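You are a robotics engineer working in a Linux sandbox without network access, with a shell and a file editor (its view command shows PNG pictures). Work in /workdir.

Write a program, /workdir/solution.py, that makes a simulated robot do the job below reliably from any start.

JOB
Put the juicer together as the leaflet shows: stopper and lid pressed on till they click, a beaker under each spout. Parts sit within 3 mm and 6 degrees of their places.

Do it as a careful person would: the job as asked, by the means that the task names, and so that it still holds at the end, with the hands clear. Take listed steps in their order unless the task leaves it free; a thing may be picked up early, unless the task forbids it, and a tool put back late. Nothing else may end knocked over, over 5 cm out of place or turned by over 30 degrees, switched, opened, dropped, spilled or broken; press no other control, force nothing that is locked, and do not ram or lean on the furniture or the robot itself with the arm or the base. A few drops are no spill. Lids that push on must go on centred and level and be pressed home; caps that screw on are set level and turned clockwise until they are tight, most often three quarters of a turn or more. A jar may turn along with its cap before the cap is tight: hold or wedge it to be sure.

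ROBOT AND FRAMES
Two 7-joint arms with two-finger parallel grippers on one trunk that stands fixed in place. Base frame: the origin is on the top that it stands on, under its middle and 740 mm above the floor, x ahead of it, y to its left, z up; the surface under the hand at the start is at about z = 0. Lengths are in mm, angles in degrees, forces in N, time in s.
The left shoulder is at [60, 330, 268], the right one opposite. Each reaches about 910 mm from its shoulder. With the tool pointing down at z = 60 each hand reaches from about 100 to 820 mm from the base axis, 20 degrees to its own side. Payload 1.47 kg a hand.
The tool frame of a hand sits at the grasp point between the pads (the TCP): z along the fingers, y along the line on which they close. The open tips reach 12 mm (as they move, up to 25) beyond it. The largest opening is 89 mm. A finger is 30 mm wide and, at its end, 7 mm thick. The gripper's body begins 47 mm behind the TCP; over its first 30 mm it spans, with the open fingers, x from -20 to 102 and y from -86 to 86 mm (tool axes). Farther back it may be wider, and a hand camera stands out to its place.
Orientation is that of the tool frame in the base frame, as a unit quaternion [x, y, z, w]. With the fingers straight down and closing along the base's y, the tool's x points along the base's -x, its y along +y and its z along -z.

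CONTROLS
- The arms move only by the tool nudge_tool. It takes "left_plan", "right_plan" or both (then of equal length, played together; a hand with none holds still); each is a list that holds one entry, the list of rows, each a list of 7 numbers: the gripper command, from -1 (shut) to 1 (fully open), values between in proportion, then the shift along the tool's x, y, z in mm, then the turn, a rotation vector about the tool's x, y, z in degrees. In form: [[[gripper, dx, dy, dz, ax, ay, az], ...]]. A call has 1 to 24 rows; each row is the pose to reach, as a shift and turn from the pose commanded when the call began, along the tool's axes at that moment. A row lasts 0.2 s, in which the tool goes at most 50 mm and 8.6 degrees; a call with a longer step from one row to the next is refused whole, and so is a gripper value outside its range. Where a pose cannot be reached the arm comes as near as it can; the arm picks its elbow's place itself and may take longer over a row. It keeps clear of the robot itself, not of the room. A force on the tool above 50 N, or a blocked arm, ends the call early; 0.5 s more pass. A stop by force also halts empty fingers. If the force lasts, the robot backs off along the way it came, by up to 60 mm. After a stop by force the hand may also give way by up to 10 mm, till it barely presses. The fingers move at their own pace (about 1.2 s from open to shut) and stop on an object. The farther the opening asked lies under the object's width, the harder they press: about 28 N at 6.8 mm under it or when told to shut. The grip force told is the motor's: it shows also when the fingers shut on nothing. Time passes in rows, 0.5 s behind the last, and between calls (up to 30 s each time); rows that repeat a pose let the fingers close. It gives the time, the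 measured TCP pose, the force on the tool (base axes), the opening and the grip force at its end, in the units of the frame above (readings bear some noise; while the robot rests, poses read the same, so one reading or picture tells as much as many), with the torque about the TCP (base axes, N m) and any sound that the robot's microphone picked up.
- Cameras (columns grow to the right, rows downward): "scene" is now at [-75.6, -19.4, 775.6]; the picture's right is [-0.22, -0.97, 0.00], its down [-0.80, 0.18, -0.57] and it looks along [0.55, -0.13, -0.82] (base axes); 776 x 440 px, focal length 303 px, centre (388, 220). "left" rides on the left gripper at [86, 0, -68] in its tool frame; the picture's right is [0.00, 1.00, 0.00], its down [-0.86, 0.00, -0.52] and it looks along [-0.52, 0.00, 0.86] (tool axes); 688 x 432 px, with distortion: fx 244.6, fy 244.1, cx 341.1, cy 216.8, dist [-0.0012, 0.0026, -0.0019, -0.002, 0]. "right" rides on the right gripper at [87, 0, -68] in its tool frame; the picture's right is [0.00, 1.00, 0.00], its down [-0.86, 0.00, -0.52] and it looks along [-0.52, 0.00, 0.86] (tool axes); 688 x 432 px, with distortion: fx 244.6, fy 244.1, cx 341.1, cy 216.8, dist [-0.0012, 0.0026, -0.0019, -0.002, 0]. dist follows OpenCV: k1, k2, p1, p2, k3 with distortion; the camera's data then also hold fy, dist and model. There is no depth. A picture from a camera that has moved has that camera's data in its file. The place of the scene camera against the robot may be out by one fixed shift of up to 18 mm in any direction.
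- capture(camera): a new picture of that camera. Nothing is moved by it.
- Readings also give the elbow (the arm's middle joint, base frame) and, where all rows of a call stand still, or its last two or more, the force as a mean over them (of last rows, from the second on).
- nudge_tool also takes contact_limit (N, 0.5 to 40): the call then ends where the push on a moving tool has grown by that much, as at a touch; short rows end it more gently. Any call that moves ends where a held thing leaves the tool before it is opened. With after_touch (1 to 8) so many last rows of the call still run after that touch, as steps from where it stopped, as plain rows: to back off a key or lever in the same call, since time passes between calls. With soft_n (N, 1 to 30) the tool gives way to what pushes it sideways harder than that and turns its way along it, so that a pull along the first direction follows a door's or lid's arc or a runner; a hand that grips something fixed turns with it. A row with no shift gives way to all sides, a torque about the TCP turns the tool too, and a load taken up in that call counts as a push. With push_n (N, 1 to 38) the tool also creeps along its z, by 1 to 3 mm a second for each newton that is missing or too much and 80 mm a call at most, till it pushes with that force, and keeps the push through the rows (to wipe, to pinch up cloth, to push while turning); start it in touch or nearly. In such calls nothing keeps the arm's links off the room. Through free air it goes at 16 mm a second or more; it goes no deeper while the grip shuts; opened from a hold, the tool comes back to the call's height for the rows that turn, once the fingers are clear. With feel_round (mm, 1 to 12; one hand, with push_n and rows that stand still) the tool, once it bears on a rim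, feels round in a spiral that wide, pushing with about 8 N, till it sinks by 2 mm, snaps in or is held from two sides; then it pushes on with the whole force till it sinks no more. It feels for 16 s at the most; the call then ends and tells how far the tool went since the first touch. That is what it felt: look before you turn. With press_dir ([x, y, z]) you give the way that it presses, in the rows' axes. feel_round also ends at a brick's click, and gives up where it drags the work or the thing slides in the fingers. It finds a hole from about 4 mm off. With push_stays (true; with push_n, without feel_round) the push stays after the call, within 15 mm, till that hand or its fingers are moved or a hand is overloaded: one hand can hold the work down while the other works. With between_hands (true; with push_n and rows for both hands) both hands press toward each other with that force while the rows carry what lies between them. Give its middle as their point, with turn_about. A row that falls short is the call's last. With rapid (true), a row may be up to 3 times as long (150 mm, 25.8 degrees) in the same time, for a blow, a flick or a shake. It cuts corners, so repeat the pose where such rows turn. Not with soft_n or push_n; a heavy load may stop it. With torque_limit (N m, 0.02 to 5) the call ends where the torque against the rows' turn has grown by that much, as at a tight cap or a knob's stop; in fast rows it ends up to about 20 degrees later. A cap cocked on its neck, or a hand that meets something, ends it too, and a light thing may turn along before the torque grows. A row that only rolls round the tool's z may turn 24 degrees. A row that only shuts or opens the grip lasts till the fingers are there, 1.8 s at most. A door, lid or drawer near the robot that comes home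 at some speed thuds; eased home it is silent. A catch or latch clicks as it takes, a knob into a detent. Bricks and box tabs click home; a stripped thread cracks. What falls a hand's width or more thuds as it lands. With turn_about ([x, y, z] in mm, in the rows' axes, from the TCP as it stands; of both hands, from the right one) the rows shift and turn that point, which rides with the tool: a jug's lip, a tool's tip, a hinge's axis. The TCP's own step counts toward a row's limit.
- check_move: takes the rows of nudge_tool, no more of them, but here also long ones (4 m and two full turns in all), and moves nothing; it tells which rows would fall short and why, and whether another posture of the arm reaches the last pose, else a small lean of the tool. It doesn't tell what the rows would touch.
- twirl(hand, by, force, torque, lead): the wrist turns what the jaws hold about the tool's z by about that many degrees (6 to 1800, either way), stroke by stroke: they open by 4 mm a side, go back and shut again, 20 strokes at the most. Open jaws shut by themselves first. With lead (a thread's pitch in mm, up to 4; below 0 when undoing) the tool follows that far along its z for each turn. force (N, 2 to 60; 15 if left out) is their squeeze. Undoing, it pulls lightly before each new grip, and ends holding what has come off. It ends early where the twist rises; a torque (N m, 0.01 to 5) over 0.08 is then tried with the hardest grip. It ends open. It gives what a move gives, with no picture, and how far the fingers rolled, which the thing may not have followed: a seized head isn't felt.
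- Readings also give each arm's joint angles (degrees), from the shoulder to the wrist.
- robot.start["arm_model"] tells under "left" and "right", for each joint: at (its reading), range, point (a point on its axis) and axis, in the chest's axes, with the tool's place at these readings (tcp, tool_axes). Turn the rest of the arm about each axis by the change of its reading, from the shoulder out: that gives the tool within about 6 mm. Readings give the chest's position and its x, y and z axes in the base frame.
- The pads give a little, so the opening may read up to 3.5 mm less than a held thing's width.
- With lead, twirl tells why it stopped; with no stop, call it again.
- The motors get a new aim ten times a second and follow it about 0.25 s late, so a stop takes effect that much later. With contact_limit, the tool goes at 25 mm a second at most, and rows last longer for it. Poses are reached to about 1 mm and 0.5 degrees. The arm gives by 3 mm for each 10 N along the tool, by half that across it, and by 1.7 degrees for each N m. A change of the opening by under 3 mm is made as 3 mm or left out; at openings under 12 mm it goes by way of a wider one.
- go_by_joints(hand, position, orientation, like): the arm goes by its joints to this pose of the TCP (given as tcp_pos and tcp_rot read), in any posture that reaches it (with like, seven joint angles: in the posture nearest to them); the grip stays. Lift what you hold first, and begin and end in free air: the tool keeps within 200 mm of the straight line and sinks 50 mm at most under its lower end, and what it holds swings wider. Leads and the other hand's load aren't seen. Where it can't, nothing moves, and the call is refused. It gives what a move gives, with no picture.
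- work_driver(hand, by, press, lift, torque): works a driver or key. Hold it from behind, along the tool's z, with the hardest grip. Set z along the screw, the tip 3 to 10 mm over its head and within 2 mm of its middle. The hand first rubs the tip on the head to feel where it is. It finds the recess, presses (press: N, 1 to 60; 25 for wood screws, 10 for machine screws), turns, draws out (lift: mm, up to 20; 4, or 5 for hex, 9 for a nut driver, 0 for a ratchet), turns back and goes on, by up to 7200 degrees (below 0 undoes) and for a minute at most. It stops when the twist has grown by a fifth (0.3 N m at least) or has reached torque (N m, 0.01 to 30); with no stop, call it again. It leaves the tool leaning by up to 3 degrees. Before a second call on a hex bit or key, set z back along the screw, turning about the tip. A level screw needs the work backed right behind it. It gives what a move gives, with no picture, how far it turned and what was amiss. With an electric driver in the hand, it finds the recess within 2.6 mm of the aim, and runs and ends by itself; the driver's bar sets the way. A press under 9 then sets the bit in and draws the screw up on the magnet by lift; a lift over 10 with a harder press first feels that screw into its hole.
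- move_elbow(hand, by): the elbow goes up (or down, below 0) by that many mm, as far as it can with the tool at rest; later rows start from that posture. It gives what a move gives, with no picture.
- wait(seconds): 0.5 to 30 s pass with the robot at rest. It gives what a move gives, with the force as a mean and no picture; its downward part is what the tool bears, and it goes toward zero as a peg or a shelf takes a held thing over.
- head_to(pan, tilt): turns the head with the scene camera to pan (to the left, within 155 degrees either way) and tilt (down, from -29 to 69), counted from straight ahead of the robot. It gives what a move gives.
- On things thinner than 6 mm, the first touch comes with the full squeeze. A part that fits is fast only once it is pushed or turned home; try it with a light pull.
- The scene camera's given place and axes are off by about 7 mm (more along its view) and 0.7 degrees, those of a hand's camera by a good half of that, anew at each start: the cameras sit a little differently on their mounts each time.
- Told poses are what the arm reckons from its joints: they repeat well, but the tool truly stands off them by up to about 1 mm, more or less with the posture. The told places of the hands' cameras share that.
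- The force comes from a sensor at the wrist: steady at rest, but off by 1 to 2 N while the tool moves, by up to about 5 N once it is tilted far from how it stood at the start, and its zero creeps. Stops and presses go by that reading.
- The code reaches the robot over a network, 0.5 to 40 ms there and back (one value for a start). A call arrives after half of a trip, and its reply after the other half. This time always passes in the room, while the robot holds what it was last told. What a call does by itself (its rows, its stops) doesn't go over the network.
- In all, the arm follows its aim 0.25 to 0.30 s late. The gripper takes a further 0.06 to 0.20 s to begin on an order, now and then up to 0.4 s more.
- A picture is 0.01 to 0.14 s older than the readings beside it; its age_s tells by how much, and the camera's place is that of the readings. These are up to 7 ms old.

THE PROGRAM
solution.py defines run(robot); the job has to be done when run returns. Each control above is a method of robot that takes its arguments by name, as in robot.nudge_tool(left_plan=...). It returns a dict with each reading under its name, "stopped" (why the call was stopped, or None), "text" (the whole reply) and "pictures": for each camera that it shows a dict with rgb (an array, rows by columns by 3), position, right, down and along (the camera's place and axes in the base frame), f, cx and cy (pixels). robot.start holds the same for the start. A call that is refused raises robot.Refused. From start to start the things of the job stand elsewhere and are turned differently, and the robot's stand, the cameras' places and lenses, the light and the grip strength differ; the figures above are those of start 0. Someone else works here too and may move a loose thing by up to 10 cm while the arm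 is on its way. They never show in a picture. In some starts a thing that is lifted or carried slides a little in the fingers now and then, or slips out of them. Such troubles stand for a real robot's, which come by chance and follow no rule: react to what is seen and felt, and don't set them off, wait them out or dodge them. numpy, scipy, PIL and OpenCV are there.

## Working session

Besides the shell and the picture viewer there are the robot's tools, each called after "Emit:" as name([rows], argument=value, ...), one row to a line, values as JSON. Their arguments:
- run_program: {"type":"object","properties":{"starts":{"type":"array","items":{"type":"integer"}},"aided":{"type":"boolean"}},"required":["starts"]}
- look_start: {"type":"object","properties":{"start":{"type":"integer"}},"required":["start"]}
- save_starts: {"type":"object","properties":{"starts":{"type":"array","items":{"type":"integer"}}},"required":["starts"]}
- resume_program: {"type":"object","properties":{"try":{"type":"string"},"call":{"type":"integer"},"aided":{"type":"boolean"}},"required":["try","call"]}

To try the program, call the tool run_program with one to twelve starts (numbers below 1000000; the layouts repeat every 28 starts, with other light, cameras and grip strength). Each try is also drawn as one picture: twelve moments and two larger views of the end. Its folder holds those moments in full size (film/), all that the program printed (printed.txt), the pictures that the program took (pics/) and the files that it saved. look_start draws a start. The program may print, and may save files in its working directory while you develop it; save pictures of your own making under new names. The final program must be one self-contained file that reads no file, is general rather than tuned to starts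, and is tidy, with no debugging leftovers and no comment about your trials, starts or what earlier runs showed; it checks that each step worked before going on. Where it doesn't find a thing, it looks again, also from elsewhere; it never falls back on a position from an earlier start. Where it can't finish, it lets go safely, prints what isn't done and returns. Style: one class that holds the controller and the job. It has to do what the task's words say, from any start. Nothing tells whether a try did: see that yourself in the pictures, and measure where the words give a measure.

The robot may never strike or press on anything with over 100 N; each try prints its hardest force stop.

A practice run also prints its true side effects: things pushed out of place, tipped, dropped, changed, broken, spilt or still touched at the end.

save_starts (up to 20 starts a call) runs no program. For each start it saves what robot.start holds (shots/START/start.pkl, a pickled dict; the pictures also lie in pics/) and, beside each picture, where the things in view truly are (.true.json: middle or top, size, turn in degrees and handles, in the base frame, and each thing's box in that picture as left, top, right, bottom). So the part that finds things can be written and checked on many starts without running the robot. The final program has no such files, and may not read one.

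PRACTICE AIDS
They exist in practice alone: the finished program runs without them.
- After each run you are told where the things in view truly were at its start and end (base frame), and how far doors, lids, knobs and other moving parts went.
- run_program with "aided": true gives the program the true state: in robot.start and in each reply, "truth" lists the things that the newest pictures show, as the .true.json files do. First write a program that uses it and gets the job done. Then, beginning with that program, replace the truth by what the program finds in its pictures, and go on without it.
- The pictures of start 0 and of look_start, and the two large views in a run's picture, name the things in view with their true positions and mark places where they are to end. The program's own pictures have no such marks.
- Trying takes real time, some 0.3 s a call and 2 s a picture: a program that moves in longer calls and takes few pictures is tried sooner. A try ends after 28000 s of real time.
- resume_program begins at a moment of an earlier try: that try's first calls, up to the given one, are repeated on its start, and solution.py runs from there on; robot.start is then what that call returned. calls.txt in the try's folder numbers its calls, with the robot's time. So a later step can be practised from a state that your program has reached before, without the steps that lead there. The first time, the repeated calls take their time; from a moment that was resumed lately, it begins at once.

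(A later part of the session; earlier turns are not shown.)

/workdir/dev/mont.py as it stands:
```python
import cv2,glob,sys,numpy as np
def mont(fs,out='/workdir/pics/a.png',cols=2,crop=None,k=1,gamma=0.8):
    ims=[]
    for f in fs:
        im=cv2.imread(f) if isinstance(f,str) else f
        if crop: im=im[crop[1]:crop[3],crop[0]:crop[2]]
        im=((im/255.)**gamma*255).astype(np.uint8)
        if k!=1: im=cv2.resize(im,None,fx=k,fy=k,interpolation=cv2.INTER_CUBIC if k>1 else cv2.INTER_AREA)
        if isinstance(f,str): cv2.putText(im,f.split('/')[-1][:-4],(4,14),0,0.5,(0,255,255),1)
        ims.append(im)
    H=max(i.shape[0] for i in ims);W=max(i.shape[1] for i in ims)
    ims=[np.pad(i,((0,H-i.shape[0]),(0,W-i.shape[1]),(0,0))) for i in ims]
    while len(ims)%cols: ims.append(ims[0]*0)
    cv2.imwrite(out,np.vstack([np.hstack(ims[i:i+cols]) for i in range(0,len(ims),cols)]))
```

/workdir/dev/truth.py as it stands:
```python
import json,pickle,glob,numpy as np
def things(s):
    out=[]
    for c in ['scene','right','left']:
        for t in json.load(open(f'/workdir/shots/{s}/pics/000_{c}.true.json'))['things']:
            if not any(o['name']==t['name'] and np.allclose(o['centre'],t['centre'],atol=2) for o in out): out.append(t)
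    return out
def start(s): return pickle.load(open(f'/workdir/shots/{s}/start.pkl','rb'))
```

```bash
cd /workdir && sed -n 1620,1920p solution.py
```

```text
        if not (picture and self.recognise([picture], part, 0.55)):
            if not self.recognise(self.views_of(part, 3), part, SHOWS):
                self.survey()

    # ------------------------------------------------------------ choosing a grasp

    def rate_ways(self, hand, part, frames, places, pinches, rise, opening):
        """For a part at some poses and sitting so in the tool: costs, and the best ways with and without it."""
        grip, others = part.grip, without(self.things(), part)
        shell, tools = hand_points(opening, tip_reach(grip.width)), frames @ inverse(places)
        stacked = not on_table(part.kind, frames[0])
        margin = 3 * (opening == grip.leave and not stacked) - self.slack
        ways = ways_out(tools, frames @ pinches, grip.depth, rise)[:1 if stacked else 2 if len(grip.radii) > 1 else 4]

        def rubbing(chosen, paths):
            points = carry(inverse(frames[chosen, None]) @ paths, shell)
            return tightness(distance(points, part.kind, pose(), 5).min((1, 2), initial=5), 1 - 2 * self.slack, 5)

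        still = self.rate(hand, tools[:, None], shell, others, margin)
        still[still < UNFIT] += rubbing(still < UNFIT, tools[still < UNFIT, None])
        loaded, empty = np.tile(still + UNFIT, (2, len(ways), 1))
        for number, way in enumerate(ways):
            chosen = (still < UNFIT) & (np.maximum(loaded.min(0), empty.min(0)) > still + 3 + number)
            if chosen.any():
                paths = pose(way[chosen]) @ tools[chosen, None]
                cost = self.rate(hand, paths, shell, others, margin) + number
                empty[number, chosen] = cost + rubbing(chosen, paths)
                if not stacked:
                    shifts = pose(np.hstack(np.linspace(way[chosen, :-1], way[chosen, 1:], 4)[1:]))
                    load = carry(shifts @ frames[chosen, None], part_points(part.kind)).reshape(len(cost), -1, 3)
                    cost += np.minimum(self.crowding(load, 0, others + self.fixtures, -1, 10), 60)
                    cost += sum(UNFIT * (room < -3) for room in self.clearances(load, 0, self.base.riders, 10))
                loaded[number, chosen] = cost
        each = np.arange(len(tools))
        return np.maximum(loaded.min(0), empty.min(0)), ways[loaded.argmin(0), each], ways[empty.argmin(0), each]

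    def grasp_costs(self, part, frame, rise, opening):
        """The cost of each of a part's grasps at a pose, by hand."""
        options = grasps(part)
        frames = np.tile(frame, (len(options.tools), 1, 1))
        return np.array([self.rate_ways(hand, part, frames, inverse(options.tools), options.pinches, rise, opening)[0]
                         for hand in HANDS]) + options.costs

    def setting_costs(self, part, goal):
        return self.grasp_costs(part, parting(goal), goal.rise, part.grip.leave)

    def taking_costs(self, part, frame):
        cost = self.grasp_costs(part, frame, self.pick_rise(part.kind, frame), part.grip.come)
        return cost + [[2 * (hand != self.hand)] for hand in HANDS]

    def pick_rise(self, kind, frame):
        return PICK_RISE if on_table(kind, frame) else self.goal.rise

    def free_spots(self, part, near, count=5, spacing=70):
        """Stops on the bare table, the roomiest and nearest to a place first."""
        grid = np.mgrid[160:560:20, -700:500:20, 20:21].reshape(3, -1).T.astype(float)
        room = np.min([distance(grid, thing.kind, thing.pose, 200)
                       for thing in without(self.things(), part) + self.fixtures] + [self.clutter_distance(grid)], 0)
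        room -= norm(part_points(part.kind)[:, :2]).max()
        merit = np.where(room > 12, np.minimum(room, 70) - 0.2 * norm(grid[:, :2] - near), -np.inf)
        spots = []
        while len(spots) < count and np.isfinite(merit.max()):
            spots.append(grid[merit.argmax(), :2])
            merit[norm(grid[:, :2] - spots[-1]) < spacing] = -np.inf
        yaws = range(0, PERIOD.get(part.kind, 90), 90)
        return [table_goal(upright(*place, 0, yaw)) for place in spots for yaw in yaws]

    def plan_rescue(self, part, goal):
        """The grasp that stands up a part that has fallen over, or lays it where that can be done; and its goal."""
        standing, setting = self.free_spots(part, MIDDLE, 8, 120), {}
        lying = [table_goal(seat(stop) @ upright(yaw=yaw) @ rest, LAID_DOWN.get(part.kind, 0))
                 for rest in list(lying_poses(part.kind))[:1] for stop in standing for yaw in range(0, 360, 45)
                 if yaw_of(seat(stop)) == 0]

        def choices(frame, ends):
            """The best grasp from a pose to each of some ends, the cheapest first."""
            options = []
            for part.grip in FALLEN_GRIPS[part.kind]:
                taking = self.taking_costs(part, frame)
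                for end in ends if taking.min() < UNFIT else ():
                    key = id(part.grip), id(end)
                    if key not in setting:
                        setting[key] = self.setting_costs(part, end) + 10 * end.final
                    options.append((best_grasp(part, taking, setting[key]), end))
            return sorted(options + [(Record(cost=np.inf), None)], key=lambda option: option[0].cost)

        best = choices(part.pose, [goal] + standing)[0]
        for grasp, stop in choices(part.pose, lying) if best[0].cost > 45 else ():
            if grasp.cost + 10 < min(best[0].cost, UNFIT):
                grasp.cost = max(grasp.cost, choices(seat(stop), [goal] + standing)[0][0].cost) + 10
                best = min(best, (grasp, stop), key=lambda option: option[0].cost)
        return best

    def plan(self, part, goal):
        """The grasp that brings a part to its goal, or to a stop from where that can be done; and which of them."""
        part.grip = GRIPS[part.kind]
        taking, setting = self.taking_costs(part, part.pose), self.setting_costs(part, goal)
        if part.kind == 'beaker' and goal.final and setting.min() > 12:
            starts = [(push.cost + 10, stop, self.setting_costs(part, stop)) for push, stop in self.push_starts(part)]
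            _, goal, setting = min([(0, goal, setting)] + starts, key=lambda entry: entry[0] + entry[2].min())
        best, enough = best_grasp(part, taking, setting), taking.min() + setting.min() + 30
        for stop in self.free_spots(part, MIDDLE) if max(taking.min(), setting.min()) < UNFIT else ():
            if best.cost < enough:
                break
            there = self.setting_costs(part, stop)
            first = best_grasp(part, taking, there)
            first.cost = max(first.cost, best_grasp(part, there, setting).cost) + 15
            if first.cost < best.cost:
                best, goal = first, stop
        return best, goal

    def best_push(self, kind, starts, ends, tools, others, margin=0, how=None):
        """The cheapest of some pushes, each given by a thing's poses before and after and the tool's pose after."""
        how = how or PUSHES[kind]
        shell, back = hand_points(how.opening), (starts - ends)[:, :3, 3]
        back *= 1 + 14 / norm(back)[:, None]
        out = -tools[:, :3, 2] if how is RAKING else np.array([0, 0, 1])
        paths = pose(np.stack([0 * back, back / 2, back, back + 40 * out, back + 80 * out], 1)) @ tools[:, None]
        cost = self.either_hand(paths, shell, others, margin) + norm(back) / 20
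        for frames, poses, least in ((ends, paths[:, :1], -4), (starts, paths[:, 2:], 4)):
            points = carry(inverse(frames[:, None]) @ poses, shell)
            cost += UNFIT * (distance(points, kind, pose(), 10).min((1, 2)) < least)
        swept = carry(np.linspace(starts, ends, 4, axis=1)[:, 1:], part_points(kind)).reshape(len(tools), -1, 3)
        cost += self.crowding(swept, 0, others + self.fixtures, 0, 8)
        side, best = np.unravel_index(cost.argmin(), cost.shape)
        return Record(cost=cost.min(), hand=list(HANDS)[side], path=paths[best], how=how, end=ends[best])

    def plan_push(self, part, place):
        """The way to push a beaker from a place to its goal. The fingers centre it if it stands a little aside."""
        way = (seat(self.goal)[:3, 3] - place)[:2]
        turns = np.array([turn for turn in range(-45, 46, 15) if norm(way) * abs(np.sin(np.radians(turn))) < 2.5])
        options = pushes('beaker', seat(self.goal), np.degrees(np.arctan2(way[1], way[0])) + turns, norm(way) + 0.1)
        return self.best_push('beaker', *options, without(self.things(), part))

    def plan_shove(self, holder):
        """The way to push the stopper's holder off the beakers' places with the shut fingers; None if it is off."""
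        beakers = carry(beaker_places(self.base.pose), circle(26, 8, count=72)).reshape(-1, 3)
        if distance(beakers, 'holder', holder.pose).min() > 3:
            return None
        options, origin = [], self.origins.get('holder', holder.pose)[:3, 3]
        for start in holder.pose @ upright(yaw=np.arange(0, 360, 90)):
            clear = [end for end in start @ upright(x=np.arange(SHOVE - 4, 0, -2))
                     if distance(beakers, 'holder', end).min() > 4 and norm(end[:3, 3] - origin) < SHOVE]
            for end in clear[-4:][:1]:
                for (heading, behind), lean in product(((0, 15), (90, 8), (180, 15), (270, 8)), range(-30, 31, 15)):
                    tool = tool_pose((-22.5 - behind, 0, 6 + abs(lean) / 4), heading, lean) @ upright(z=-tip_reach(0))
                    options.append((start, end, end @ tool))
        return options and self.best_push('holder', *np.swapaxes(options, 0, 1), without(self.things(), holder))

    def plan_rake(self, part):
        """The way to push a part with the shut fingers to where it can be taken, or toward that; None if none."""
        centre, points = middle(part.kind, part.pose), carry(part.pose, part_points(part.kind))
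        heading, lean = (table.ravel() for table in np.meshgrid(HEADINGS, np.arange(-60, 76, 15)))
        tips = tool_pose((0, 0, 0), heading, lean) @ upright(z=-tip_reach(0))
        tips = raised(tips, np.maximum(min(centre[2], 25) - 5, 5 + abs(lean) / 4))
        starts, options = np.tile(part.pose, (len(tips), 1, 1)), []
        for way, length in product(circle(1, 0, count=18), (30, 70)):
            tools = upright(*(centre + way * (length - 14 - ((centre - points) @ way).max()))[:2]) @ tips
            push = self.best_push(part.kind, starts, pose(way * length) @ starts, tools, without(self.things(), part),
                                  how=RAKING)
            if push.cost < UNFIT:
                outward = norm((centre + way * length)[:2] - MIDDLE) - norm(centre[:2] - MIDDLE)
                options.append((push.cost + outward / 3 + min(self.access(part, self.loose, push.end), UNFIT), push))
        return min(options, key=lambda option: option[0], default=(np.inf, None))[1]

    def beaker_trouble(self, base):
        """With the base at some pose: the cost of pushing in the harder beaker, once the juicer is built."""
        others = assembled(base, 'beaker') + self.leaflets + self.holders()
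        return max(self.best_push('beaker', *pushes('beaker', place, HEADINGS, 45), others, 2).cost
                   for place in beaker_places(base))

    def plan_shift(self):
        """The way to push the bare base to where both beakers can be brought in; None if that is not needed."""
        base, options, now = self.base, [], self.beaker_trouble(self.base.pose)
        origin = upright(*self.origins.get('base', base.pose)[:2, 3], 0, yaw_of(base.pose))
        for turn, length in product(range(0, 360, 10), (25, SHOVE)) if now > 18 else ():
            way = (origin @ upright(yaw=turn) @ upright(x=length) - base.pose)[:3, 3]
            end, heading = pose(way) @ base.pose, np.degrees(np.arctan2(way[1], way[0]))
            starts, ends, tools = pushes('base', end, [heading], norm(way) + 0.1)
            tools = end @ upright(y=RIB * (abs(wrap(heading + 90 - yaw_of(end))) < 5)) @ inverse(end) @ tools
            push = self.best_push('base', starts, ends, tools, without(self.things(), base))
            if push.cost < UNFIT:
                options.append((push.cost / 3 + self.beaker_trouble(end), push))
        cost, push = min(options, key=lambda option: option[0], default=(np.inf, None))
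        return push if cost < min(now - 8, UNFIT) else None

    def push_starts(self, part):
        """The best few stops from which a beaker can be pushed to its goal, each with that push."""
        places = np.vstack([circle(length, 0, *seat(self.goal)[:2, 3], 24) for length in (25, 45, 70, 110)])
        room = np.min([distance(places + (0, 0, 50), thing.kind, thing.pose)
                       for thing in without(self.things(), part) + self.fixtures], 0)
        starts = [(self.plan_push(part, place), table_goal(pose(place))) for place in places[room > 36]]
        return sorted((start for start in starts if start[0].cost < UNFIT), key=lambda start: start[0].cost)[:8]

    # ------------------------------------------------------------ taking and setting down

    def fail(self, tool, trouble):
        """Ends a step, and keeps the hand at work from poses like this one where it can."""
        self.barred[self.hand].append(tool)
        raise RuntimeError(trouble)

    def holds(self):
        """Whether the part is still in the fingers, which are first given time to shut if they are under way."""
        hand, width = self.held.hand, self.held.part.grip.width
        if 0.6 * width < self.gap(hand) < width - 2:
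            self.nudge(hand, np.zeros((5, 6)))
        return self.gap(hand) > 0.6 * width

    def check_hold(self):
        if not self.holds():
            raise RuntimeError(f'the {self.held.part.kind} slipped out of the fingers')

    def still_there(self, part, planned):
        """Looks at a part that the hand is coming for. If it is not where it was, backs out and finds it."""
        picture = self.look(self.hand)
        seen = self.track(picture, part, doubt(part), 6)
        moved = twist(inverse(planned) @ part.pose)
        if seen is not False and norm(moved[:3]) < 8 and norm(moved[3:]) < 8:
            return True
        self.back_out()
        if not seen:
            self.find_again(part, picture)
        return False

    def take(self, part, hand, index):
        """Takes a part with a grasp. Gives False if it does not stand where the grasp was chosen."""
        grip, planned, options = part.grip, part.pose, grasps(part)
        grasp, pinch = options.tools[index], options.pinches[index]
        _, (way_out,), (way_in,) = self.rate_ways(hand, part, planned[None], inverse(grasp)[None], pinch[None],
                                                  self.pick_rise(part.kind, planned), grip.come)
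        self.travel(hand, pose(way_in[5]) @ planned @ grasp, grip.come)
        for stage in ((5, 3), (3, 1, 0)):
            if not self.still_there(part, planned):
                return False
            if not self.feel_along(hand, pose(way_in[list(stage)]) @ part.pose @ grasp):
                self.fail(planned @ grasp, f'the fingers met something on their way to the {part.kind}')
        self.grip(hand, 0)
        if abs(self.gap(hand) - grip.width) > max(3.5, 0.1 * grip.width):
            self.grip(hand, min(max(grip.come, self.gap(hand) + 10), WIDE))
            self.fail(planned @ grasp, f'the fingers did not close on the {part.kind}')
        self.learn_held(part, hand, inverse(grasp), pinch)
        part.pressed = False
        if not self.leave(hand, self.aim[hand], way_out):
            self.fail(planned @ grasp, f'the {part.kind} did not come away')
        return True

    def holding_at(self, goal, turn):
        """The tool's pose with the held part at a goal, turned so about its axis."""
        swing = SWINGS.get(self.held.part.kind, 0) * goal.final * self.held.pinch[:2, 3]
        return parting(goal) @ upright(yaw=turn) @ upright(*-swing) @ inverse(self.held.place)

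    def carry_over(self, goal):
        """Brings the held part over a goal. Gives its turn there, the way in and the way out."""
        hand, part = self.held.hand, self.held.part
        turns = np.arange(0, 360, period(part))
        places, pinches = (np.tile(frame, (len(turns), 1, 1)) for frame in (self.held.place, self.held.pinch))
        for self.slack in SLACKS:
            cost, ways_in, ways_back = self.rate_ways(hand, part, parting(goal) @ upright(yaw=turns), places,
                                                      pinches, goal.rise, part.grip.leave)
            best = cost.argmin()
            if cost[best] < UNFIT:
                self.travel(hand, pose(ways_in[best, 5]) @ self.holding_at(goal, turns[best]), 0)
                return turns[best], ways_in[best], ways_back[best]
        raise RuntimeError(f'the {part.kind} cannot be set down there as it sits in the fingers')

    def line_up(self, goal):
        """Looks at the held part and its goal, and moves till the one hovers right over the other."""
        hand, chosen = self.held.hand, None
        for _ in range(8):
            picture = self.look(hand)
            self.check_hold()
            self.see_held(picture)
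            if chosen:
                if goal.final and self.see_juicer(picture) and goal.support is not self.base:
                    self.track(picture, goal.support, RIDING, 1)
                target = pose(chosen[1][5]) @ self.holding_at(goal, chosen[0])
                change = twist(inverse(self.aim[hand]) @ target)
                if norm(change[:3]) < 15 and norm(change[3:]) < 8:
                    if self.glide(hand, target) and norm(change[:3]) < 4 and norm(change[3:]) < 2.5:
                        return chosen
                    continue
            chosen = self.carry_over(goal)
        raise RuntimeError(f'the {self.held.part.kind} does not come to rest over its place')

    def lower(self, goal, home, way):
        """Lowers the held part along a way till it rests, and presses a stopper in. Gives whether it is home."""
        hand, part = self.held.hand, self.held.part
        proud = SNAP_TRAVEL.get(part.kind, 0) * goal.final
        way = way - seat(goal)[:3, 1] * DODGE * (part.kind == 'lid' and goal.final)
        if (self.feel_along(hand, pose([*way, (0, 0, proud + 6)]) @ home)
                and self.feel_along(hand, [home], 1.5, 4) and not goal.drop):
            self.feel_along(hand, [raised(home, -6)], 1.5, 4)
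        self.check_hold()
        short = self.tool(hand)[:3, 3] - home[:3, 3]
        if norm(short[:2]) > 4 or not -4.5 < short[2] < proud + 5.5:
            return part.clicked
        if part.kind == 'stopper' and goal.final:
            self.press(hand, part, 30)
            return part.clicked or -5 < self.tool(hand)[2, 3] - home[2, 3] < 5
        return True
```

```bash
cd /workdir && sed -n 1920,2212p solution.py
```

```text
    def set_down(self, goal):
        """Brings the held part to a goal, feels it go home, and lets go. If it catches, it is tried a little aside."""
        hand, part, tries, felt = self.held.hand, self.held.part, list(TRIES), np.zeros(2)
        while tries:
            aside = tries.pop(np.argmax(tries @ felt))
            turn, way_in, way_out = self.line_up(goal)
            home = pose((*aside, 0)) @ self.holding_at(goal, turn)
            if self.lower(goal, home, way_in[[5, 3] if any(aside) else [3]]):
                break
            caught = self.force(hand)
            self.back_out()
            felt += (caught - self.force(hand))[:2]
        else:
            self.fail(home, f'the {part.kind} does not go into its place')
        self.grip(hand, part.grip.leave)
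        self.held = None
        put(part, seat(goal) @ upright(yaw=turn))
        self.leave(hand, self.aim[hand], way_out)

    def press(self, hand, part, most):
        """Pushes down in small steps till a part clicks or the force has grown by so much, and eases off."""
        rest, start = self.force(hand)[2], self.aim[hand]
        for depth in np.arange(2, 40, 2):
            if part.clicked or self.force(hand)[2] - rest > most or self.tool(hand)[2, 3] < start[2, 3] - 12:
                break
            self.glide(hand, raised(start, -depth))
        self.glide(hand, raised(start, self.tool(hand)[2, 3] - start[2, 3]), 6)

    def press_on(self, part):
        """Presses a part home with the finger tips, in its middle."""
        opening, top, headings = PRESSES[part.kind]
        tools = part.pose @ tool_pose((0, 0, top + tip_reach(opening)), headings)
        paths = raised(tools[:, None], np.linspace(3, 75, 4))
        cost = self.either_hand(paths, hand_points(opening), self.things())
        side, best = np.unravel_index(cost.argmin(), cost.shape)
        part.pressed = True                             # if this does not do, it is taken and set in anew
        if cost.min() >= UNFIT:
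            raise RuntimeError(f'no hand reaches the {part.kind} to press it')
        self.travel(list(HANDS)[side], paths[best, -1], opening)
        if self.feel_along(self.hand, [raised(tools[best], 8)]):
            self.glide(self.hand, raised(tools[best], -5), 1.5, touch=4)
            self.press(self.hand, part, 36)
        self.back_out()

    def push(self, part, push):
        """Pushes a thing as planned. Gives False if it or the juicer does not stand where it was."""
        before, planned = self.base.pose, part.pose
        self.travel(push.hand, push.path[-1], push.how.opening)
        self.see_juicer(self.look(push.hand))
        if norm(carry(self.base.pose @ inverse(before), push.end[None, :3, 3])[0] - push.end[:3, 3]) > 6:
            return False
        if not self.still_there(part, planned):
            return False
        put(self.base, before)
        self.origins.setdefault(part.kind, planned)
        hand, force, way = push.hand, push.how.force, (push.path[0] - push.path[2])[:3, 3]
        end = raised(push.path[0], CLIMB * norm(way) * (part is self.base))
        done = self.feel_along(hand, push.path[[4, 2]]) and self.feel_along(hand, [end], 3, force)
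        if done and part is self.base:                  # the arm gives way under that load
            behind = (self.aim[hand] - self.tool(hand))[:3, 3] @ way / (way @ way)
            self.glide(hand, pose(way * behind) @ end, 3, force / 2)
        put(part, push.end if done else planned)
        self.back_out()
        if not done and part is not self.base:
            self.fail(push.path[0], f'the hand met something while pushing the {part.kind}')
        return True

    def push_in(self, part, push):
        """Pushes a beaker most of the way, measures it, and pushes on in the same way by what is left."""
        way = (push.end - part.pose)[:3, 3]
        short = pose(-way * min(0.5, 12 / norm(way)))
        push.path[0], push.end = short @ push.path[0], short @ push.end
        if not (self.push(part, push) and self.measure(part, self.views_of(part, 2))):
            return False
        left = (seat(self.goal) - part.pose)[:3, 3] * (1, 1, 0)
        if left @ way < norm(way) or norm((part.pose - push.end)[:2, 3]) > 6:
            return True
        push.path[0], push.end = pose(left) @ push.path[0], seat(self.goal)
        return self.push(part, push)

    def recover(self):
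        """After a failed step: backs out, sets down what is still held, and finds the part again."""
        self.back_out()
        for stop in self.free_spots(self.held.part, self.tool(self.hand)[:2, 3]) if self.held else ():
            if self.held and self.holds():
                try:
                    if self.held.dangles:
                        self.carry_over(stop)
                        break
                    self.set_down(stop)
                except self.failures:
                    self.back_out()
        if self.held:
            self.let_go()
        if any(part is self.part for part in self.loose):
            self.find_again(self.part)

    def let_go(self):
        """Opens the fingers where the hand is, after lowering what they hold till it stands on something."""
        hand, part = self.held.hand, self.held.part
        if self.holds():
            self.feel_along(hand, [raised(self.aim[hand], -self.aim[hand][2, 3])])
        self.grip(hand, min(self.gap(hand) + 14, WIDE))
        frame = self.tool(hand) @ self.held.place
        self.held = None
        put(part, upright(*middle(part.kind, frame)[:2], 0, yaw_of(frame)))
        self.back_out()

    # ------------------------------------------------------------ the steps

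    def begin(self, step):
        """Sets a step's goal, and its part: the loose one of that kind that is nearest."""
        kind, support, offset, rise = step
        while not (self.base and any(part.kind == kind for part in self.loose)):
            if self.tours >= 6:
                raise RuntimeError(f'the {kind if self.base else "base"} is not to be seen')
            self.survey()
        support = next(thing for thing in self.things() if thing.kind == support)
        self.goal = Record(support=support, offset=offset, rise=rise, drop=LET_DOWN.get(kind, 0), final=True)
        self.part = min((part for part in self.loose if part.kind == kind),
                        key=lambda part: norm(part.pose[:2, 3] - seat(self.goal)[:2, 3]))
        return self.part

    def is_home(self, part, limit):
        error = inverse(seat(self.goal)) @ part.pose
        turn = wrap(yaw_of(error)) * is_keyed(part.kind)
        return norm(error[:2, 3]) < limit and abs(error[2, 3]) < limit + 0.5 and tilt_of(error) < 4 and abs(turn) < 5

    def measure(self, part, pictures):
        """Measures how a part that was let go stands to the juicer. Gives whether the pictures show that."""
        standing, places = on_table(part.kind, part.pose), []
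        for picture in pictures:
            if (self.see_juicer(picture) or not standing) and self.track(picture, part, doubt(part), 5):
                places.append(inverse(self.base.pose) @ part.pose)
        if places:
            places[-1][:3, 3] = np.mean([place[:3, 3] for place in places], 0)
            put(part, self.base.pose @ places[-1])
        return bool(places)

    def bring(self, part):
        """Brings a part to its goal or nearer to it. Gives whether it should now be there."""
        self.handled, left = True, (seat(self.goal) - part.pose)[:3, 3]
        near = part.kind == 'beaker' and norm(left) < 120 and tilt_of(part.pose) < 5
        part.corrections += norm(left) < 6
        if near:
            push = self.plan_push(part, part.pose[:3, 3])
            if push.cost < UNFIT:
                return self.push_in(part, push)
        for self.slack in SLACKS[:2]:
            grasp, goal = (self.plan_rescue if has_fallen(part) else self.plan)(part, self.goal)
            if grasp.cost < UNFIT:
                break
        else:
            if self.goal.final and (self.unblock(part) or self.rake(part)):
                return False
            raise RuntimeError(f'no hand can bring the {part.kind} to its place')
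        part.grip = grasp.grip
        if not self.take(part, grasp.hand, grasp.index):
            return False
        if near and goal.final and norm(left) < 6:      # a small shift is truest from where the hand found it
            goal = table_goal(upright(*part.pose[:2, 3] + left[:2]))
        self.set_down(goal)
        if has_fallen(part):
            self.find_again(part)
            return False
        return goal.final or part.kind == 'beaker'

    def access(self, part, loose, frame=None):
        """The least cost of taking a part in any way, if the loose things were these and it had that pose."""
        kept, self.loose, costs = self.loose, loose, []
        for part.grip in grips_for(part):
            costs.append(self.taking_costs(part, part.pose if frame is None else frame).min())
        self.loose = kept
        return min(costs)

    def built_in(self, part):
        """Whether the juicer, as it will stand when a part is wanted, leaves a hand much less room for it."""
        built = assembled(self.base.pose, part.kind)[1:]
        later = [thing for thing in self.loose if all(thing.kind != other.kind for other in built)] + built
        return self.access(part, self.loose) < min(self.access(part, later) - 25, UNFIT)

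    def put_aside(self, parts):
        """Takes the first of some parts to a free spot. Gives whether there was one."""
        for part in parts:
            for stop in self.free_spots(part, MIDDLE):
                self.part, self.goal = part, stop
                self.bring(part)
                return True
        return False

    def unblock(self, part):
        """Takes away a part that keeps the hands from another. Gives whether there was one."""
        others = [other for other in without(self.loose, part, *self.holders()) if apart(other, part) < 250]
        return self.access(part, self.loose) >= UNFIT and self.put_aside(
            other for other in others if self.access(part, without(self.loose, other)) < UNFIT)

    def rake(self, part):
        """Pushes a part out of a corner in which the hands cannot deal with it. Gives whether there was a way."""
        cornered = has_fallen(part) or (on_table(part.kind, part.pose) and self.access(part, self.loose) >= UNFIT)
        push = cornered and self.plan_rake(part)
        if push and self.push(part, push):
            self.barred[push.hand].append(push.path[0])     # if the part is still there, another push is tried
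            self.find_again(part)
        return bool(push)

    def make_room(self):
        """Moves the holder or the base if a beaker would have no room, or a part that the juicer would box in.

        Gives whether anything was to be moved.
        """
        for holder in self.holders():
            push = self.plan_shove(holder)
            if push and push.cost < UNFIT:
                self.part, self.goal = holder, table_goal(push.end)
                self.push(holder, push)
                return True
        push = self.tours < 3 and self.plan_shift()
        if push:
            if self.push(self.base, push):
                self.survey()
            return True
        return self.put_aside(part for part in without(self.loose, self.part, *self.holders())
                              if apart(part, self.base) < 450 and self.built_in(part))

    def attempt(self, step, number):
        """One go at a step. Gives whether the part is then in its place."""
        part, self.slack = self.begin(step), 0
        if number < 6 and not self.placed and self.make_room():
            return False
        limit = 1.3 + min(0.3 * part.corrections, 1.2) if part.kind == 'beaker' else 2.5 + min(0.1 * number, 1)
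        if not part.clicked and (part.pressed or not self.is_home(part, limit)):
            if (number and self.unblock(part)) or not self.bring(part):
                return False
        if not (part.clicked or (part.kind != 'beaker' and self.measure(part, [self.look(self.hand)]))
                or self.measure(part, self.views_of(part, 2))):
            self.find_again(part)
            return False
        for _ in range(2):
            if part.kind in SNAP_TRAVEL and not part.clicked and self.is_home(part, limit + 2.5):
                self.press_on(part)
        if not (part.clicked if part.kind in SNAP_TRAVEL else self.is_home(part, limit)):
            return False
        self.loose = without(self.loose, part)
        self.placed[step] = part
        if part.kind != 'beaker':
            put(part, upright(*seat(self.goal)[:3, 3], yaw_of(part.pose)))
            self.base.riders.append(part)
        return True

    def do_step(self, step):
        """Tries a step till it is done. Gives whether it is."""
        troubled = False
        for number in range(20):
            try:
                if troubled:
                    self.recover()
                troubled = False
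                if self.attempt(step, number):
                    return True
            except self.failures as trouble:
                print(f'{step[0]}: {trouble}')
                troubled = True
        return False

    def check_beakers(self):
        """Looks at the beakers in turn, till one is still in its place after the other was last moved."""
        for step in STEPS[-2:] * 3:
            self.loose.append(self.placed.pop(step))
            put(self.loose[-1], self.base.pose @ pose(step[2]))
            self.handled = False
            if not (self.do_step(step) and self.handled):
                break

    def run(self):
        """Does the steps in their order and leaves the hands clear."""
        if all(self.do_step(step) for step in STEPS):
            self.check_beakers()
        done = len(self.placed) == len(STEPS)
        print('The juicer is put together.' if done else
              'Not done: ' + ', '.join(step[0] for step in STEPS if step not in self.placed))
        try:
            self.back_out()
            if self.held:
                self.recover()
            for hand in (self.hand, OTHER[self.hand]):
                self.park(hand)
        except self.failures as trouble:
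            print(f'The hands are not parked: {trouble}')


def run(robot):
    JuicerJob(robot).run()
```

```bash
cd /workdir && cat dev/t96.py dev/t97.py dev/t98.py; echo ----; cat runs/039_start338/printed.txt | head -50; cat dev/ed.py; cat dev/build.py
```

```text
from dv import *
run='039_start338'
fs=sorted(glob.glob(f'/workdir/runs/{run}/pics/*.png'),key=lambda f:int(f.split('/')[-1].split('_')[0]))
caps=[int(l.split()[0]) for l in open(f'/workdir/runs/{run}/calls.txt') if 'capture' in l]
print(len(fs),len(caps))
F=dict(zip(caps,fs[3:]))
if __name__=='__main__':
    ims=[]
    for c in caps:
        if 618<c<740:
            im=cv2.imread(F[c]); cv2.putText(im,str(c),(5,30),0,1,(0,255,255),2); ims.append(cv2.resize(im,None,fx=.46,fy=.46))
    mont(ims,'/tmp/m.png',5)
from t96 import *
import dv
class Dm:
    def __getattr__(s,k): return lambda *a,**kw: None
dv.D=Dm()
def setup():
    J=JuicerJob(Record(start=TR.start(2),Refused=KeyError))
    def tour(cs):
        ps=[load(F[c],J.mounts) for c in cs]; J.tours+=1
        for h in HANDS:
            own=[p for p in ps if p.hand==h]
            if h not in J.table: set_true(own); J.table[h]=table_colour(own)
            for p in own: p.colours=colour_maps(p.image,J.table[h])
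        return ps
    J.tour=lambda: tour(caps[:12]); J.survey()
    k=next(i for i in range(13,30) if all(caps[i+j+1]-caps[i+j]<8 for j in range(11)) and load(F[caps[i]],J.mounts).tool[2,3]>395)
    J.tour=lambda: tour(caps[k:k+12]); J.survey()
    print(k,[(t.kind,t.pose[:2,3].round()) for t in J.things()])
    built=assembled(J.base.pose,'beaker')[1:]; J.base.riders=built
    J.placed={s:b for s,b in zip(STEPS,built+[body(J.base.pose@pose(STEPS[7][2]),KNOWN,'beaker')])}
    J.part=body(upright(450,-300),STANDING,'beaker'); J.loose=[J.part]
    J.goal=Record(support=J.base,offset=STEPS[8][2],rise=90,drop=0,final=True)
    return J
def pics(J,cs):
    ps=[load(F[c],J.mounts) for c in cs]
    for p in ps: p.colours=colour_maps(p.image,J.table[p.hand])
    return ps
if __name__=='__main__':
    J=setup()
    dv.D.recognised=lambda j,part,c: print('  ',*[f'{t.fit:.2f}@{middle(t.kind,t.pose).round()}t{tilt_of(t.pose):.0f}' for t in c])
    for cs in ([626,628,630],[700,702,704],[711,713,715]):
        put(J.part,upright(450,-300)); t0=time.time()
        print(cs,J.recognise(pics(J,cs),J.part,SHOWS),middle('beaker',J.part.pose),tilt_of(J.part.pose),time.time()-t0)
    for c in (687,694,708,719,736):
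        b=J.part.pose.copy(); dv.D.tracked=lambda j,p,t,before,fit,w: print(c,round(fit,2),round(w),twist(inverse(before)@t.pose)); J.track(pics(J,[c])[0],J.part,STANDING,6); put(J.part,b)
from t97 import *
J=setup(); ps=pics(J,[626,628,630]); J.recognise(ps,J.part,SHOWS); o=without(J.things(),J.part)
print([agreement(p,J.part,o,J.part.pose[None]) for p in ps], silhouette_fit(ps,J.part,o))
mont([overlay(p,[J.part],o,pad=60,size=400) for p in ps],'/tmp/m.png',3)
----
auger: the auger did not come away
beaker: the right arm did not get there: stopped (right hand): the held thing left the tool; the commanded pose is now the measured one
beaker: the left hand is held up on its way
beaker: the right arm did not get there: stopped (right hand): the held thing left the tool; the commanded pose is now the measured one
Not done: beaker
A,B,C,J=('/workdir/src/'+f for f in ('a_geom.py','b_model.py','c_vis.py','d_job.py'))
def sub(f,a,b):
    s=open(f).read(); assert s.count(a)==1,(f,a,s.count(a)); open(f,'w').write(s.replace(a,b))
def cut(f,a,z,b):
    s=open(f).read(); assert s.count(a)==1,(f,a,s.count(a)); i=s.index(a); k=s.index(z,i+1); open(f,'w').write(s[:i]+b+s[k:])
import sys,glob,re
s=''.join(open(f).read() for f in sorted(glob.glob('/workdir/src/[a-e]_*.py')))
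if 'final' in sys.argv: s=''.join(l for l in s.splitlines(True) if not l.rstrip().endswith('#D'))
else: s+='\n'+open('/workdir/dev/dbg.py').read()+'\n'+'\n'.join(sys.argv[1:])+'\n'
s=re.sub(r'\n{4,}','\n\n\n',s)
open('/workdir/solution.py','w').write(s); compile(s,'solution.py','exec'); print(len(s.splitlines()),'lines')
```

```bash
cd /workdir && ls runs/039_start338 runs/039_start338/film; ls dev | head -200 | tr '\n' ' '; cat dev/drop2.py
```

```text
runs/039_start338:
calls.txt
film
film.png
pics
printed.txt
solution.py

runs/039_start338/film:
00_0s.png
01_40s.png
02_111s.png
03_204s.png
04_282s.png
05_396s.png
06_542s.png
07_775s.png
08_1018s.png
09_1261s.png
10_1475s.png
11_1695s.png
__pycache__ build.py chk.py dbg.py drop.py drop2.py dv.py ed.py exp_drag.py exp_fall.py exp_push.py exp_self.py exp_slant.py kin0.py lg.sh lib0.py lint.py m1.py m2.py m3.py m4.py mont.py old solution_025.py solution_028.py solution_029.py solution_034.py solution_037.py solution_038.py solution_final_a.py t1.py t10.py t11.py t12.py t13.py t14.py t15.py t16.py t17.py t18.py t19.py t2.py t20.py t21.py t22.py t23.py t24.py t25.py t26.py t27.py t28.py t29.py t3.py t30.py t31.py t32.py t33.py t34.py t35.py t36.py t37.py t38.py t39.py t4.py t40.py t41.py t42.py t43.py t44.py t45.py t46.py t47.py t48.py t49.py t5.py t50.py t51.py t52.py t6.py t60.py t61.py t62.py t63.py t7.py t70.py t71.py t72.py t73.py t74.py t75.py t76.py t77.py t78.py t8.py t80.py t81.py t82.py t83.py t84.py t85.py t86.py t87.py t88.py t9.py t90.py t91.py t92.py t93.py t94.py t95.py t96.py t97.py t98.py truth.py vis0.py x5.json _take=JuicerJob.take
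def take(self,part,hand,index):
    if not hasattr(self,'todrop'):
        self.rng=np.random.default_rng(int(abs(self.base.pose[0,3])*1000)); self.todrop={k:3 for k in DROPS}
    if has_fallen(part): self.todrop[part.kind]=0
    ok=_take(self,part,hand,index); rng=self.rng
    if ok and self.todrop.get(part.kind):
        self.todrop[part.kind]-=1
        stop=self.free_spots(part,(380,rng.uniform(-400,100)))[0]
        fr=raised(seat(stop),rng.uniform(90,160))@upright(yaw=np.arange(0,360,15))@pose(turn=(rng.uniform(-30,30),rng.choice([-40,40]),0)); t=fr@inverse(self.held.place)
        c=self.rate(hand,t[:,None],hand_points(20),self.things()); t=t[(c+rng.uniform(0,3,len(c))).argmin()]
        self.travel(hand,t,0); self.grip(hand,part.grip.width+12); self.call('wait',seconds=3); self.grip(hand,0)
        put(part,t@self.held.place); D.log('DROPPED',part.kind,t[:3,3]); self.check_hold()
    return ok
JuicerJob.take=take
```

View /workdir/runs/039_start338/film.png

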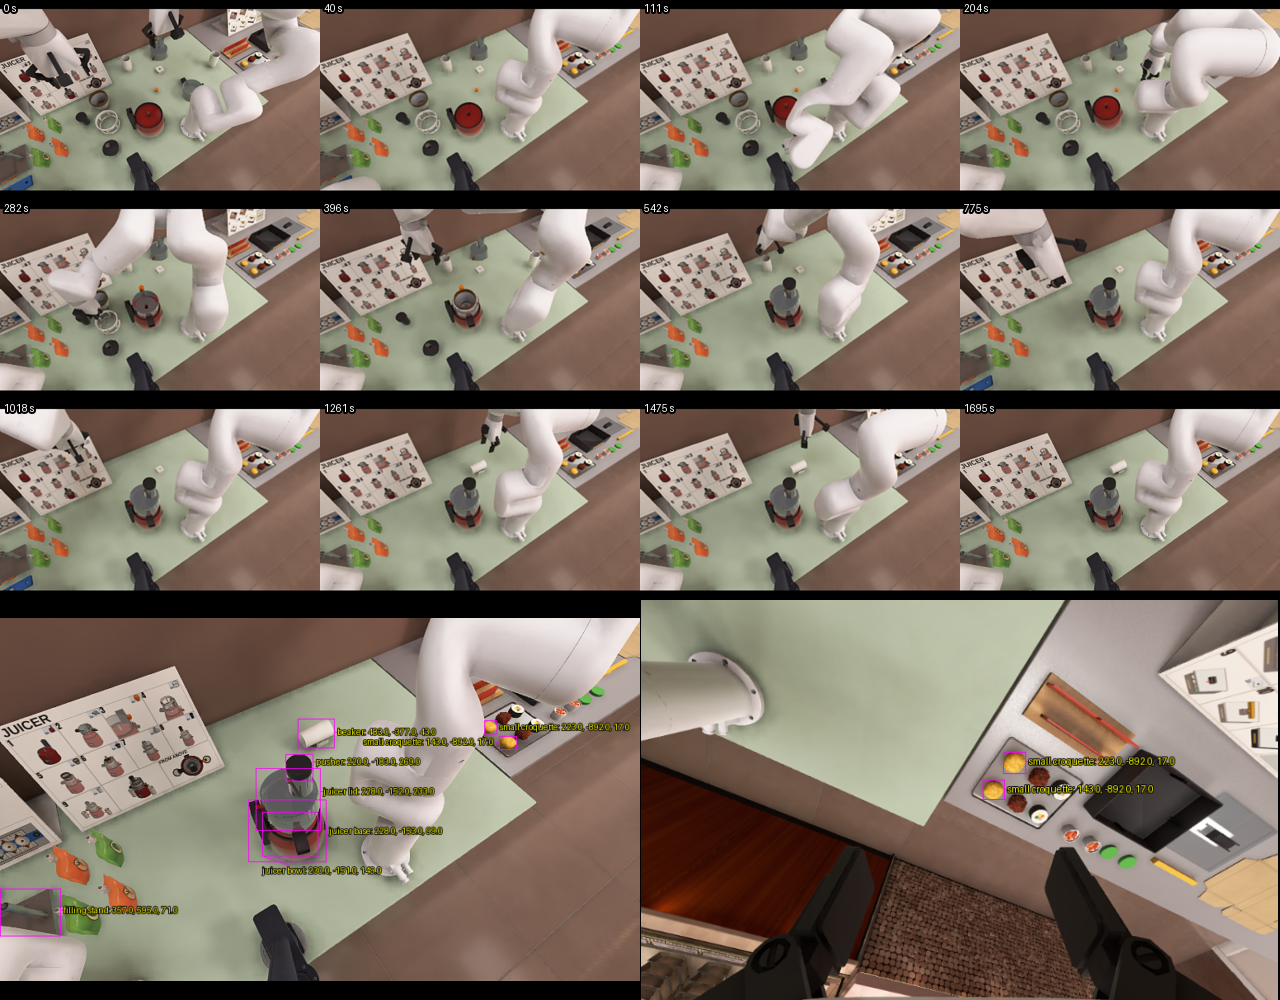

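```bash
cd /workdir && cat dev/dv.py; cat dev/dbg.py | head -80; grep -n "#D" src/*.py | head -40
```

```text
import sys,json,glob,os,time,pickle
sys.path.insert(0,'/workdir/dev')
for _f in sorted(glob.glob('/workdir/src/[a-e]_*.py')): exec(compile(open(_f).read(),_f,'exec'),globals())
from mont import mont
import truth as TR
np.set_printoptions(precision=2,suppress=True,linewidth=160)
NAMES={'juicer base':'base','juicer bowl':'bowl','wiper cage':'cage','strainer':'strainer','auger':'auger','pusher':'pusher','beaker':'beaker','spout stopper':'stopper','juicer lid':'lid'}
OFF={'base':(0,5.4),'bowl':(1,8),'lid':(0,5.5)}
def true_things(L):
    out=[]
    for t in (TR.things(L) if isinstance(L,int) else L):
        k=NAMES.get(t['name'])
        if k: out.append(body(upright(t['centre'][0],t['centre'][1],t['foot_top_z'][0],t['yaw'])@upright(*(-np.array(OFF.get(k,(0,0))))),STANDING,k))
    return out
CAM=np.eye(4); CAM[:3,:3]=Rotation.from_matrix(np.array([[0,1,0],[-0.857,0,-0.515],[-0.515,0,0.857]]).T).as_matrix(); CAM[:3,3]=[86.5,0,-68]; CAM=CAM@pose([0.04,-0.25,0.67],[-0.15,0,0])
def load(f,mounts,gap=88.8):
    d=json.load(open(f[:-4]+'.json')); d['rgb']=cv2.imread(f)[...,::-1]; h=f[:-4].split('_')[-1]
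    T=pose(d['position']); T[:3,:3]=np.array([d['right'],d['down'],d['along']]).T
    p=develop(d,h,T@inverse(CAM),gap,mounts.setdefault(h,body(pose(),MOUNT))); p.name=f.split('/')[-1][:-4]; p.rgb=d['rgb']; return p
def colourise(ps):
    for h in {p.hand for p in ps}:
        t=table_colour([p for p in ps if p.hand==h])
        for p in ps:
            if p.hand==h: p.colours=colour_maps(p.image,t); p.table=t
def overlay(p,ts,others=(),size=450,pad=10,full=False,draw=True,gamma=0.7):
    uv=np.vstack([trace(p,t.pose,*edges_in_sight(p,t,list(ts)+list(others)))[0] for t in ts])
    if full or len(uv)<3: lo=np.zeros(2,int); hi=np.array(p.image.shape[1::-1])
    else: lo=np.maximum(uv.min(0)-pad,0).astype(int); hi=np.minimum(uv.max(0)+pad,p.image.shape[1::-1]).astype(int)
    k=size/max(hi-lo)
    im=cv2.resize(p.rgb[lo[1]:hi[1],lo[0]:hi[0],::-1],None,fx=k,fy=k,interpolation=cv2.INTER_CUBIC)
    im=((im/255.)**gamma*255).astype(np.uint8)
    if draw:
        for q in uv: cv2.circle(im,tuple((((q-lo+0.5)*k-0.5)*16).astype(int)),14,(255,255,0),-1,cv2.LINE_AA,4)
    cv2.putText(im,p.name,(2,12),0,0.45,(0,255,255),1)
    return im
def runpic(run,n):
    """picture n of a debug run with its logged state"""
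    P,L=pickle.load(open(f'/workdir/runs/{run}/log.pkl','rb')); i=[p['n'] for p in P].index(n); e=P[i]; f=sorted(glob.glob(f'/workdir/runs/{run}/pics/*.png'),key=lambda f:int(f.split('/')[-1].split('_')[0]))[3+i]
    M={e['hand']:body(e['mount'],MOUNT)}; p=load(f,M,e['gap']); p.tool=e['tool']; p.e=e
    if e['table'] is not None: p.colours=colour_maps(p.image,e['table'])
    p.things=[body(f,STANDING,k) for k,f in e['things']]; p.name=run[4:]+f' [{n}]'
    return p
import os, time, pickle, sys
os.environ['OMP_NUM_THREADS']='1'
cv2.setNumThreads(1)
np.set_printoptions(precision=1,suppress=True,linewidth=200,legacy='1.25')
class D:
    n=0; t0=time.time(); pics=[]; land=[]; fails=0; out=None; stages=[]
    def log(*a):
        D.out=D.out or open('dbg.txt','w'); print(f'[{D.n}]',*a,file=D.out,flush=True)
    def call(j,c,a):
        D.n+=1; r=j.reading
        if r.get('stopped') and 'as much as was asked' not in r['stopped']: D.log('STOPPED',c,r['stopped'],j.tool(j.hand)[:3,3])
        if r.get('heard'): D.log('heard',r['heard'])
    def route(h,c,legs):
        if c>25: D.log("route",h,round(c,1),legs and [(len(l.joints),round(float(l.room.min()))) for l in legs])
    def landed(j,h,q=None):
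        e=twist(j.tool(h)@inverse(j.aim[h])); e[:3]=j.tool(h)[:3,3]-j.aim[h][:3,3]; D.land.append((D.n,h,q is not None,e,j.joints(h),j.reading[h+'_contact_force'],j.tool(h)))
        if norm(e[:2])>2.5 or (q is not None and abs(q-j.joints(h)).max()>20): D.log('LANDED',h,e,j.joints(h),q)
    def look(j,p,reply):
        D.n+=1; p.n=D.n; p.gap=j.gap(p.hand)
        D.pics.append(dict(n=D.n,hand=p.hand,tool=p.tool,gap=p.gap,mount=p.mount.pose.copy(),things=[(t.kind,t.pose.copy()) for t in j.things()],held=j.held and (j.held.part.kind,j.held.place.copy(),j.held.pinch),table=j.table.get(p.hand),truth=reply.get("truth")))
    def note(p,kind,frame,tag,fit):
        next(e for e in D.pics if e['n']==p.n).setdefault('fits',[]).append((kind,frame.copy(),tag,fit))
    def tracked(j,p,t,before,fit,w):
        D.log('track',t.kind+'+'*bool(t.riders),p.hand[0],f'[{p.n}] fit {fit:.2f} w {w:.0f}',twist(inverse(before)@t.pose)); D.note(p,t.kind,t.pose,'track',fit)
    def held(j,p,exp,tag,f):
        h=j.held; D.log('held',h.part.kind,f'gap {p.gap} {tag} {f:.2f}',twist(inverse(exp@h.pinch)@h.seen.pose@h.pinch)); D.note(p,h.part.kind,h.seen.pose,tag,f)
    def show(t): return f'{t.fit:.2f}@{middle(t.kind,t.pose)}t{tilt_of(t.pose):.0f}'
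    def recognised(j,part,c): D.log('recognise',part.kind,*map(D.show,c))
    def measured(j,part,places):
        e=inverse(seat(j.goal))@part.pose; D.log('sits',part.kind,len(places),e[:3,3],f'tilt {tilt_of(e):.1f} turn {yaw_of(e):.1f}')
    def surveyed(j,c):
        D.log('survey wall',j.walls,{h:twist(m.pose) for h,m in j.mounts.items()})
        for t in j.things():
            if t in () or any(t is x for x in c): D.log('    ',t.kind,D.show(t),round(float(yaw_of(t.pose)),1),'next',[round(float(x.fit),2) for x in c if x.kind==t.kind and not any(x is y for y in j.things())])
        for t in j.leaflets: D.log('    ',t.kind,t.pose[:2,3],round(float(yaw_of(t.pose)),1))
        pickle.dump((j.heights,j.walls,[(t.kind,t.pose) for t in j.things()],j.arms),open(f'map{j.tours}.pkl','wb'))
    def trouble(j,t):
        if not isinstance(t,RuntimeError): import traceback; D.log('ODD',traceback.format_exc())
        D.fails+=1; D.log('TROUBLE',t); D.save()
        if D.fails>MAXFAIL: raise SystemError('too many troubles')
    def save(): pickle.dump((D.pics,D.land),open('log.pkl','wb'))
    def stage(j,s):
        D.log('== done',s,'clock',j.reading['clock'],'real',round(time.time()-D.t0),'cpu',round(time.process_time())); D.save()
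        D.log('   base',j.base.pose[:2,3],round(float(yaw_of(j.base.pose)),2))
        if s==STOPAFTER: raise SystemError('stop')
MAXFAIL=5; STOPAFTER=None
_run=run
def run(robot):
    try: _run(robot)
    except SystemError as e: print('ABORT',e)
    finally: D.save()
src/d_job.py:116:        D.call(self, control, arguments)  #D
src/d_job.py:151:            D.landed(self, hand)  #D
src/d_job.py:180:        D.landed(self, hand, joints)  #D
src/d_job.py:291:        D.route(hand, least, best)  #D
src/d_job.py:307:            D.log('feeling', tool[:3, 3], leg.room.min().round(1))  #D
src/d_job.py:341:        D.look(self, picture, reply)  #D
src/d_job.py:394:        D.surveyed(self, candidates)  #D
src/d_job.py:401:        D.recognised(self, Record(kind='holder'), candidates)  #D
src/d_job.py:441:        D.tracked(self, picture, thing, before, fit, weight)  #D
src/d_job.py:454:            D.log('juicer hunted', seen, twist(inverse(before) @ base.pose))  #D
src/d_job.py:471:        D.held(self, picture, picture.tool @ place, 'first', fit_of([picture], seen, others))  #D
src/d_job.py:479:        D.held(self, picture, expected, 'steady', best_fit)  #D
src/d_job.py:483:                D.held(self, picture, expected, 'SLID' if fit > best_fit + 0.06 else 'slid', fit)  #D
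src/d_job.py:523:        D.recognised(self, part, candidates)  #D
src/d_job.py:618:        D.log('rescue', part.kind, 'direct', best[0].cost)  #D
src/d_job.py:623:        D.log('  ->', best[0].cost, best[1] and (best[0].hand, best[0].grip.at, twist(seat(best[1]))))  #D
src/d_job.py:630:        D.log('plan', part.kind, 'taking', taking.min(1), 'setting', setting.min(1))  #D
src/d_job.py:633:            D.log('  push starts', [(round(c), round(s.min())) for c, _, s in starts])  #D
src/d_job.py:642:            D.log('  stop', seat(stop)[:2, 3], first.cost)  #D
src/d_job.py:645:        D.log('  ->', best.hand, round(best.cost, 1), 'lean', grasps(part).leans[best.index], goal.final)  #D
src/d_job.py:700:        D.log('rake', part.kind, [(round(c), round(p.cost), p.hand, (p.end - part.pose)[:2, 3]) for c, p in options])  #D
src/d_job.py:721:        D.log('shift', round(now), [(round(c), (p.end - base.pose)[:2, 3]) for c, p in options])  #D
src/d_job.py:799:            D.log('carry', part.kind, round(cost.min(), 1), 'turn', turns[best], ways_in[best, 3], ways_back[best, 3])  #D
src/d_job.py:834:        D.log('set', part.kind, 'short', short, self.reading[hand + '_contact_force'])  #D
src/d_job.py:868:            D.log('  press', self.tool(hand)[2, 3].round(1), round(self.force(hand)[2] - rest, 1))  #D
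src/d_job.py:884:            D.log('press_on', round(self.tool(self.hand)[2, 3] - tools[best, 2, 3], 1))  #D
src/d_job.py:905:            D.log('pushed', self.force(hand), (self.tool(hand) - self.aim[hand])[:3, 3])  #D
src/d_job.py:982:        D.measured(self, part, places)  #D
src/d_job.py:992:            D.log('push', push.hand, round(push.cost, 1), left[:2])  #D
src/d_job.py:1032:                D.log('put aside', part.kind)  #D
src/d_job.py:1106:                    D.stage(self, step[0])  #D
src/d_job.py:1110:                D.trouble(self, trouble)  #D
```

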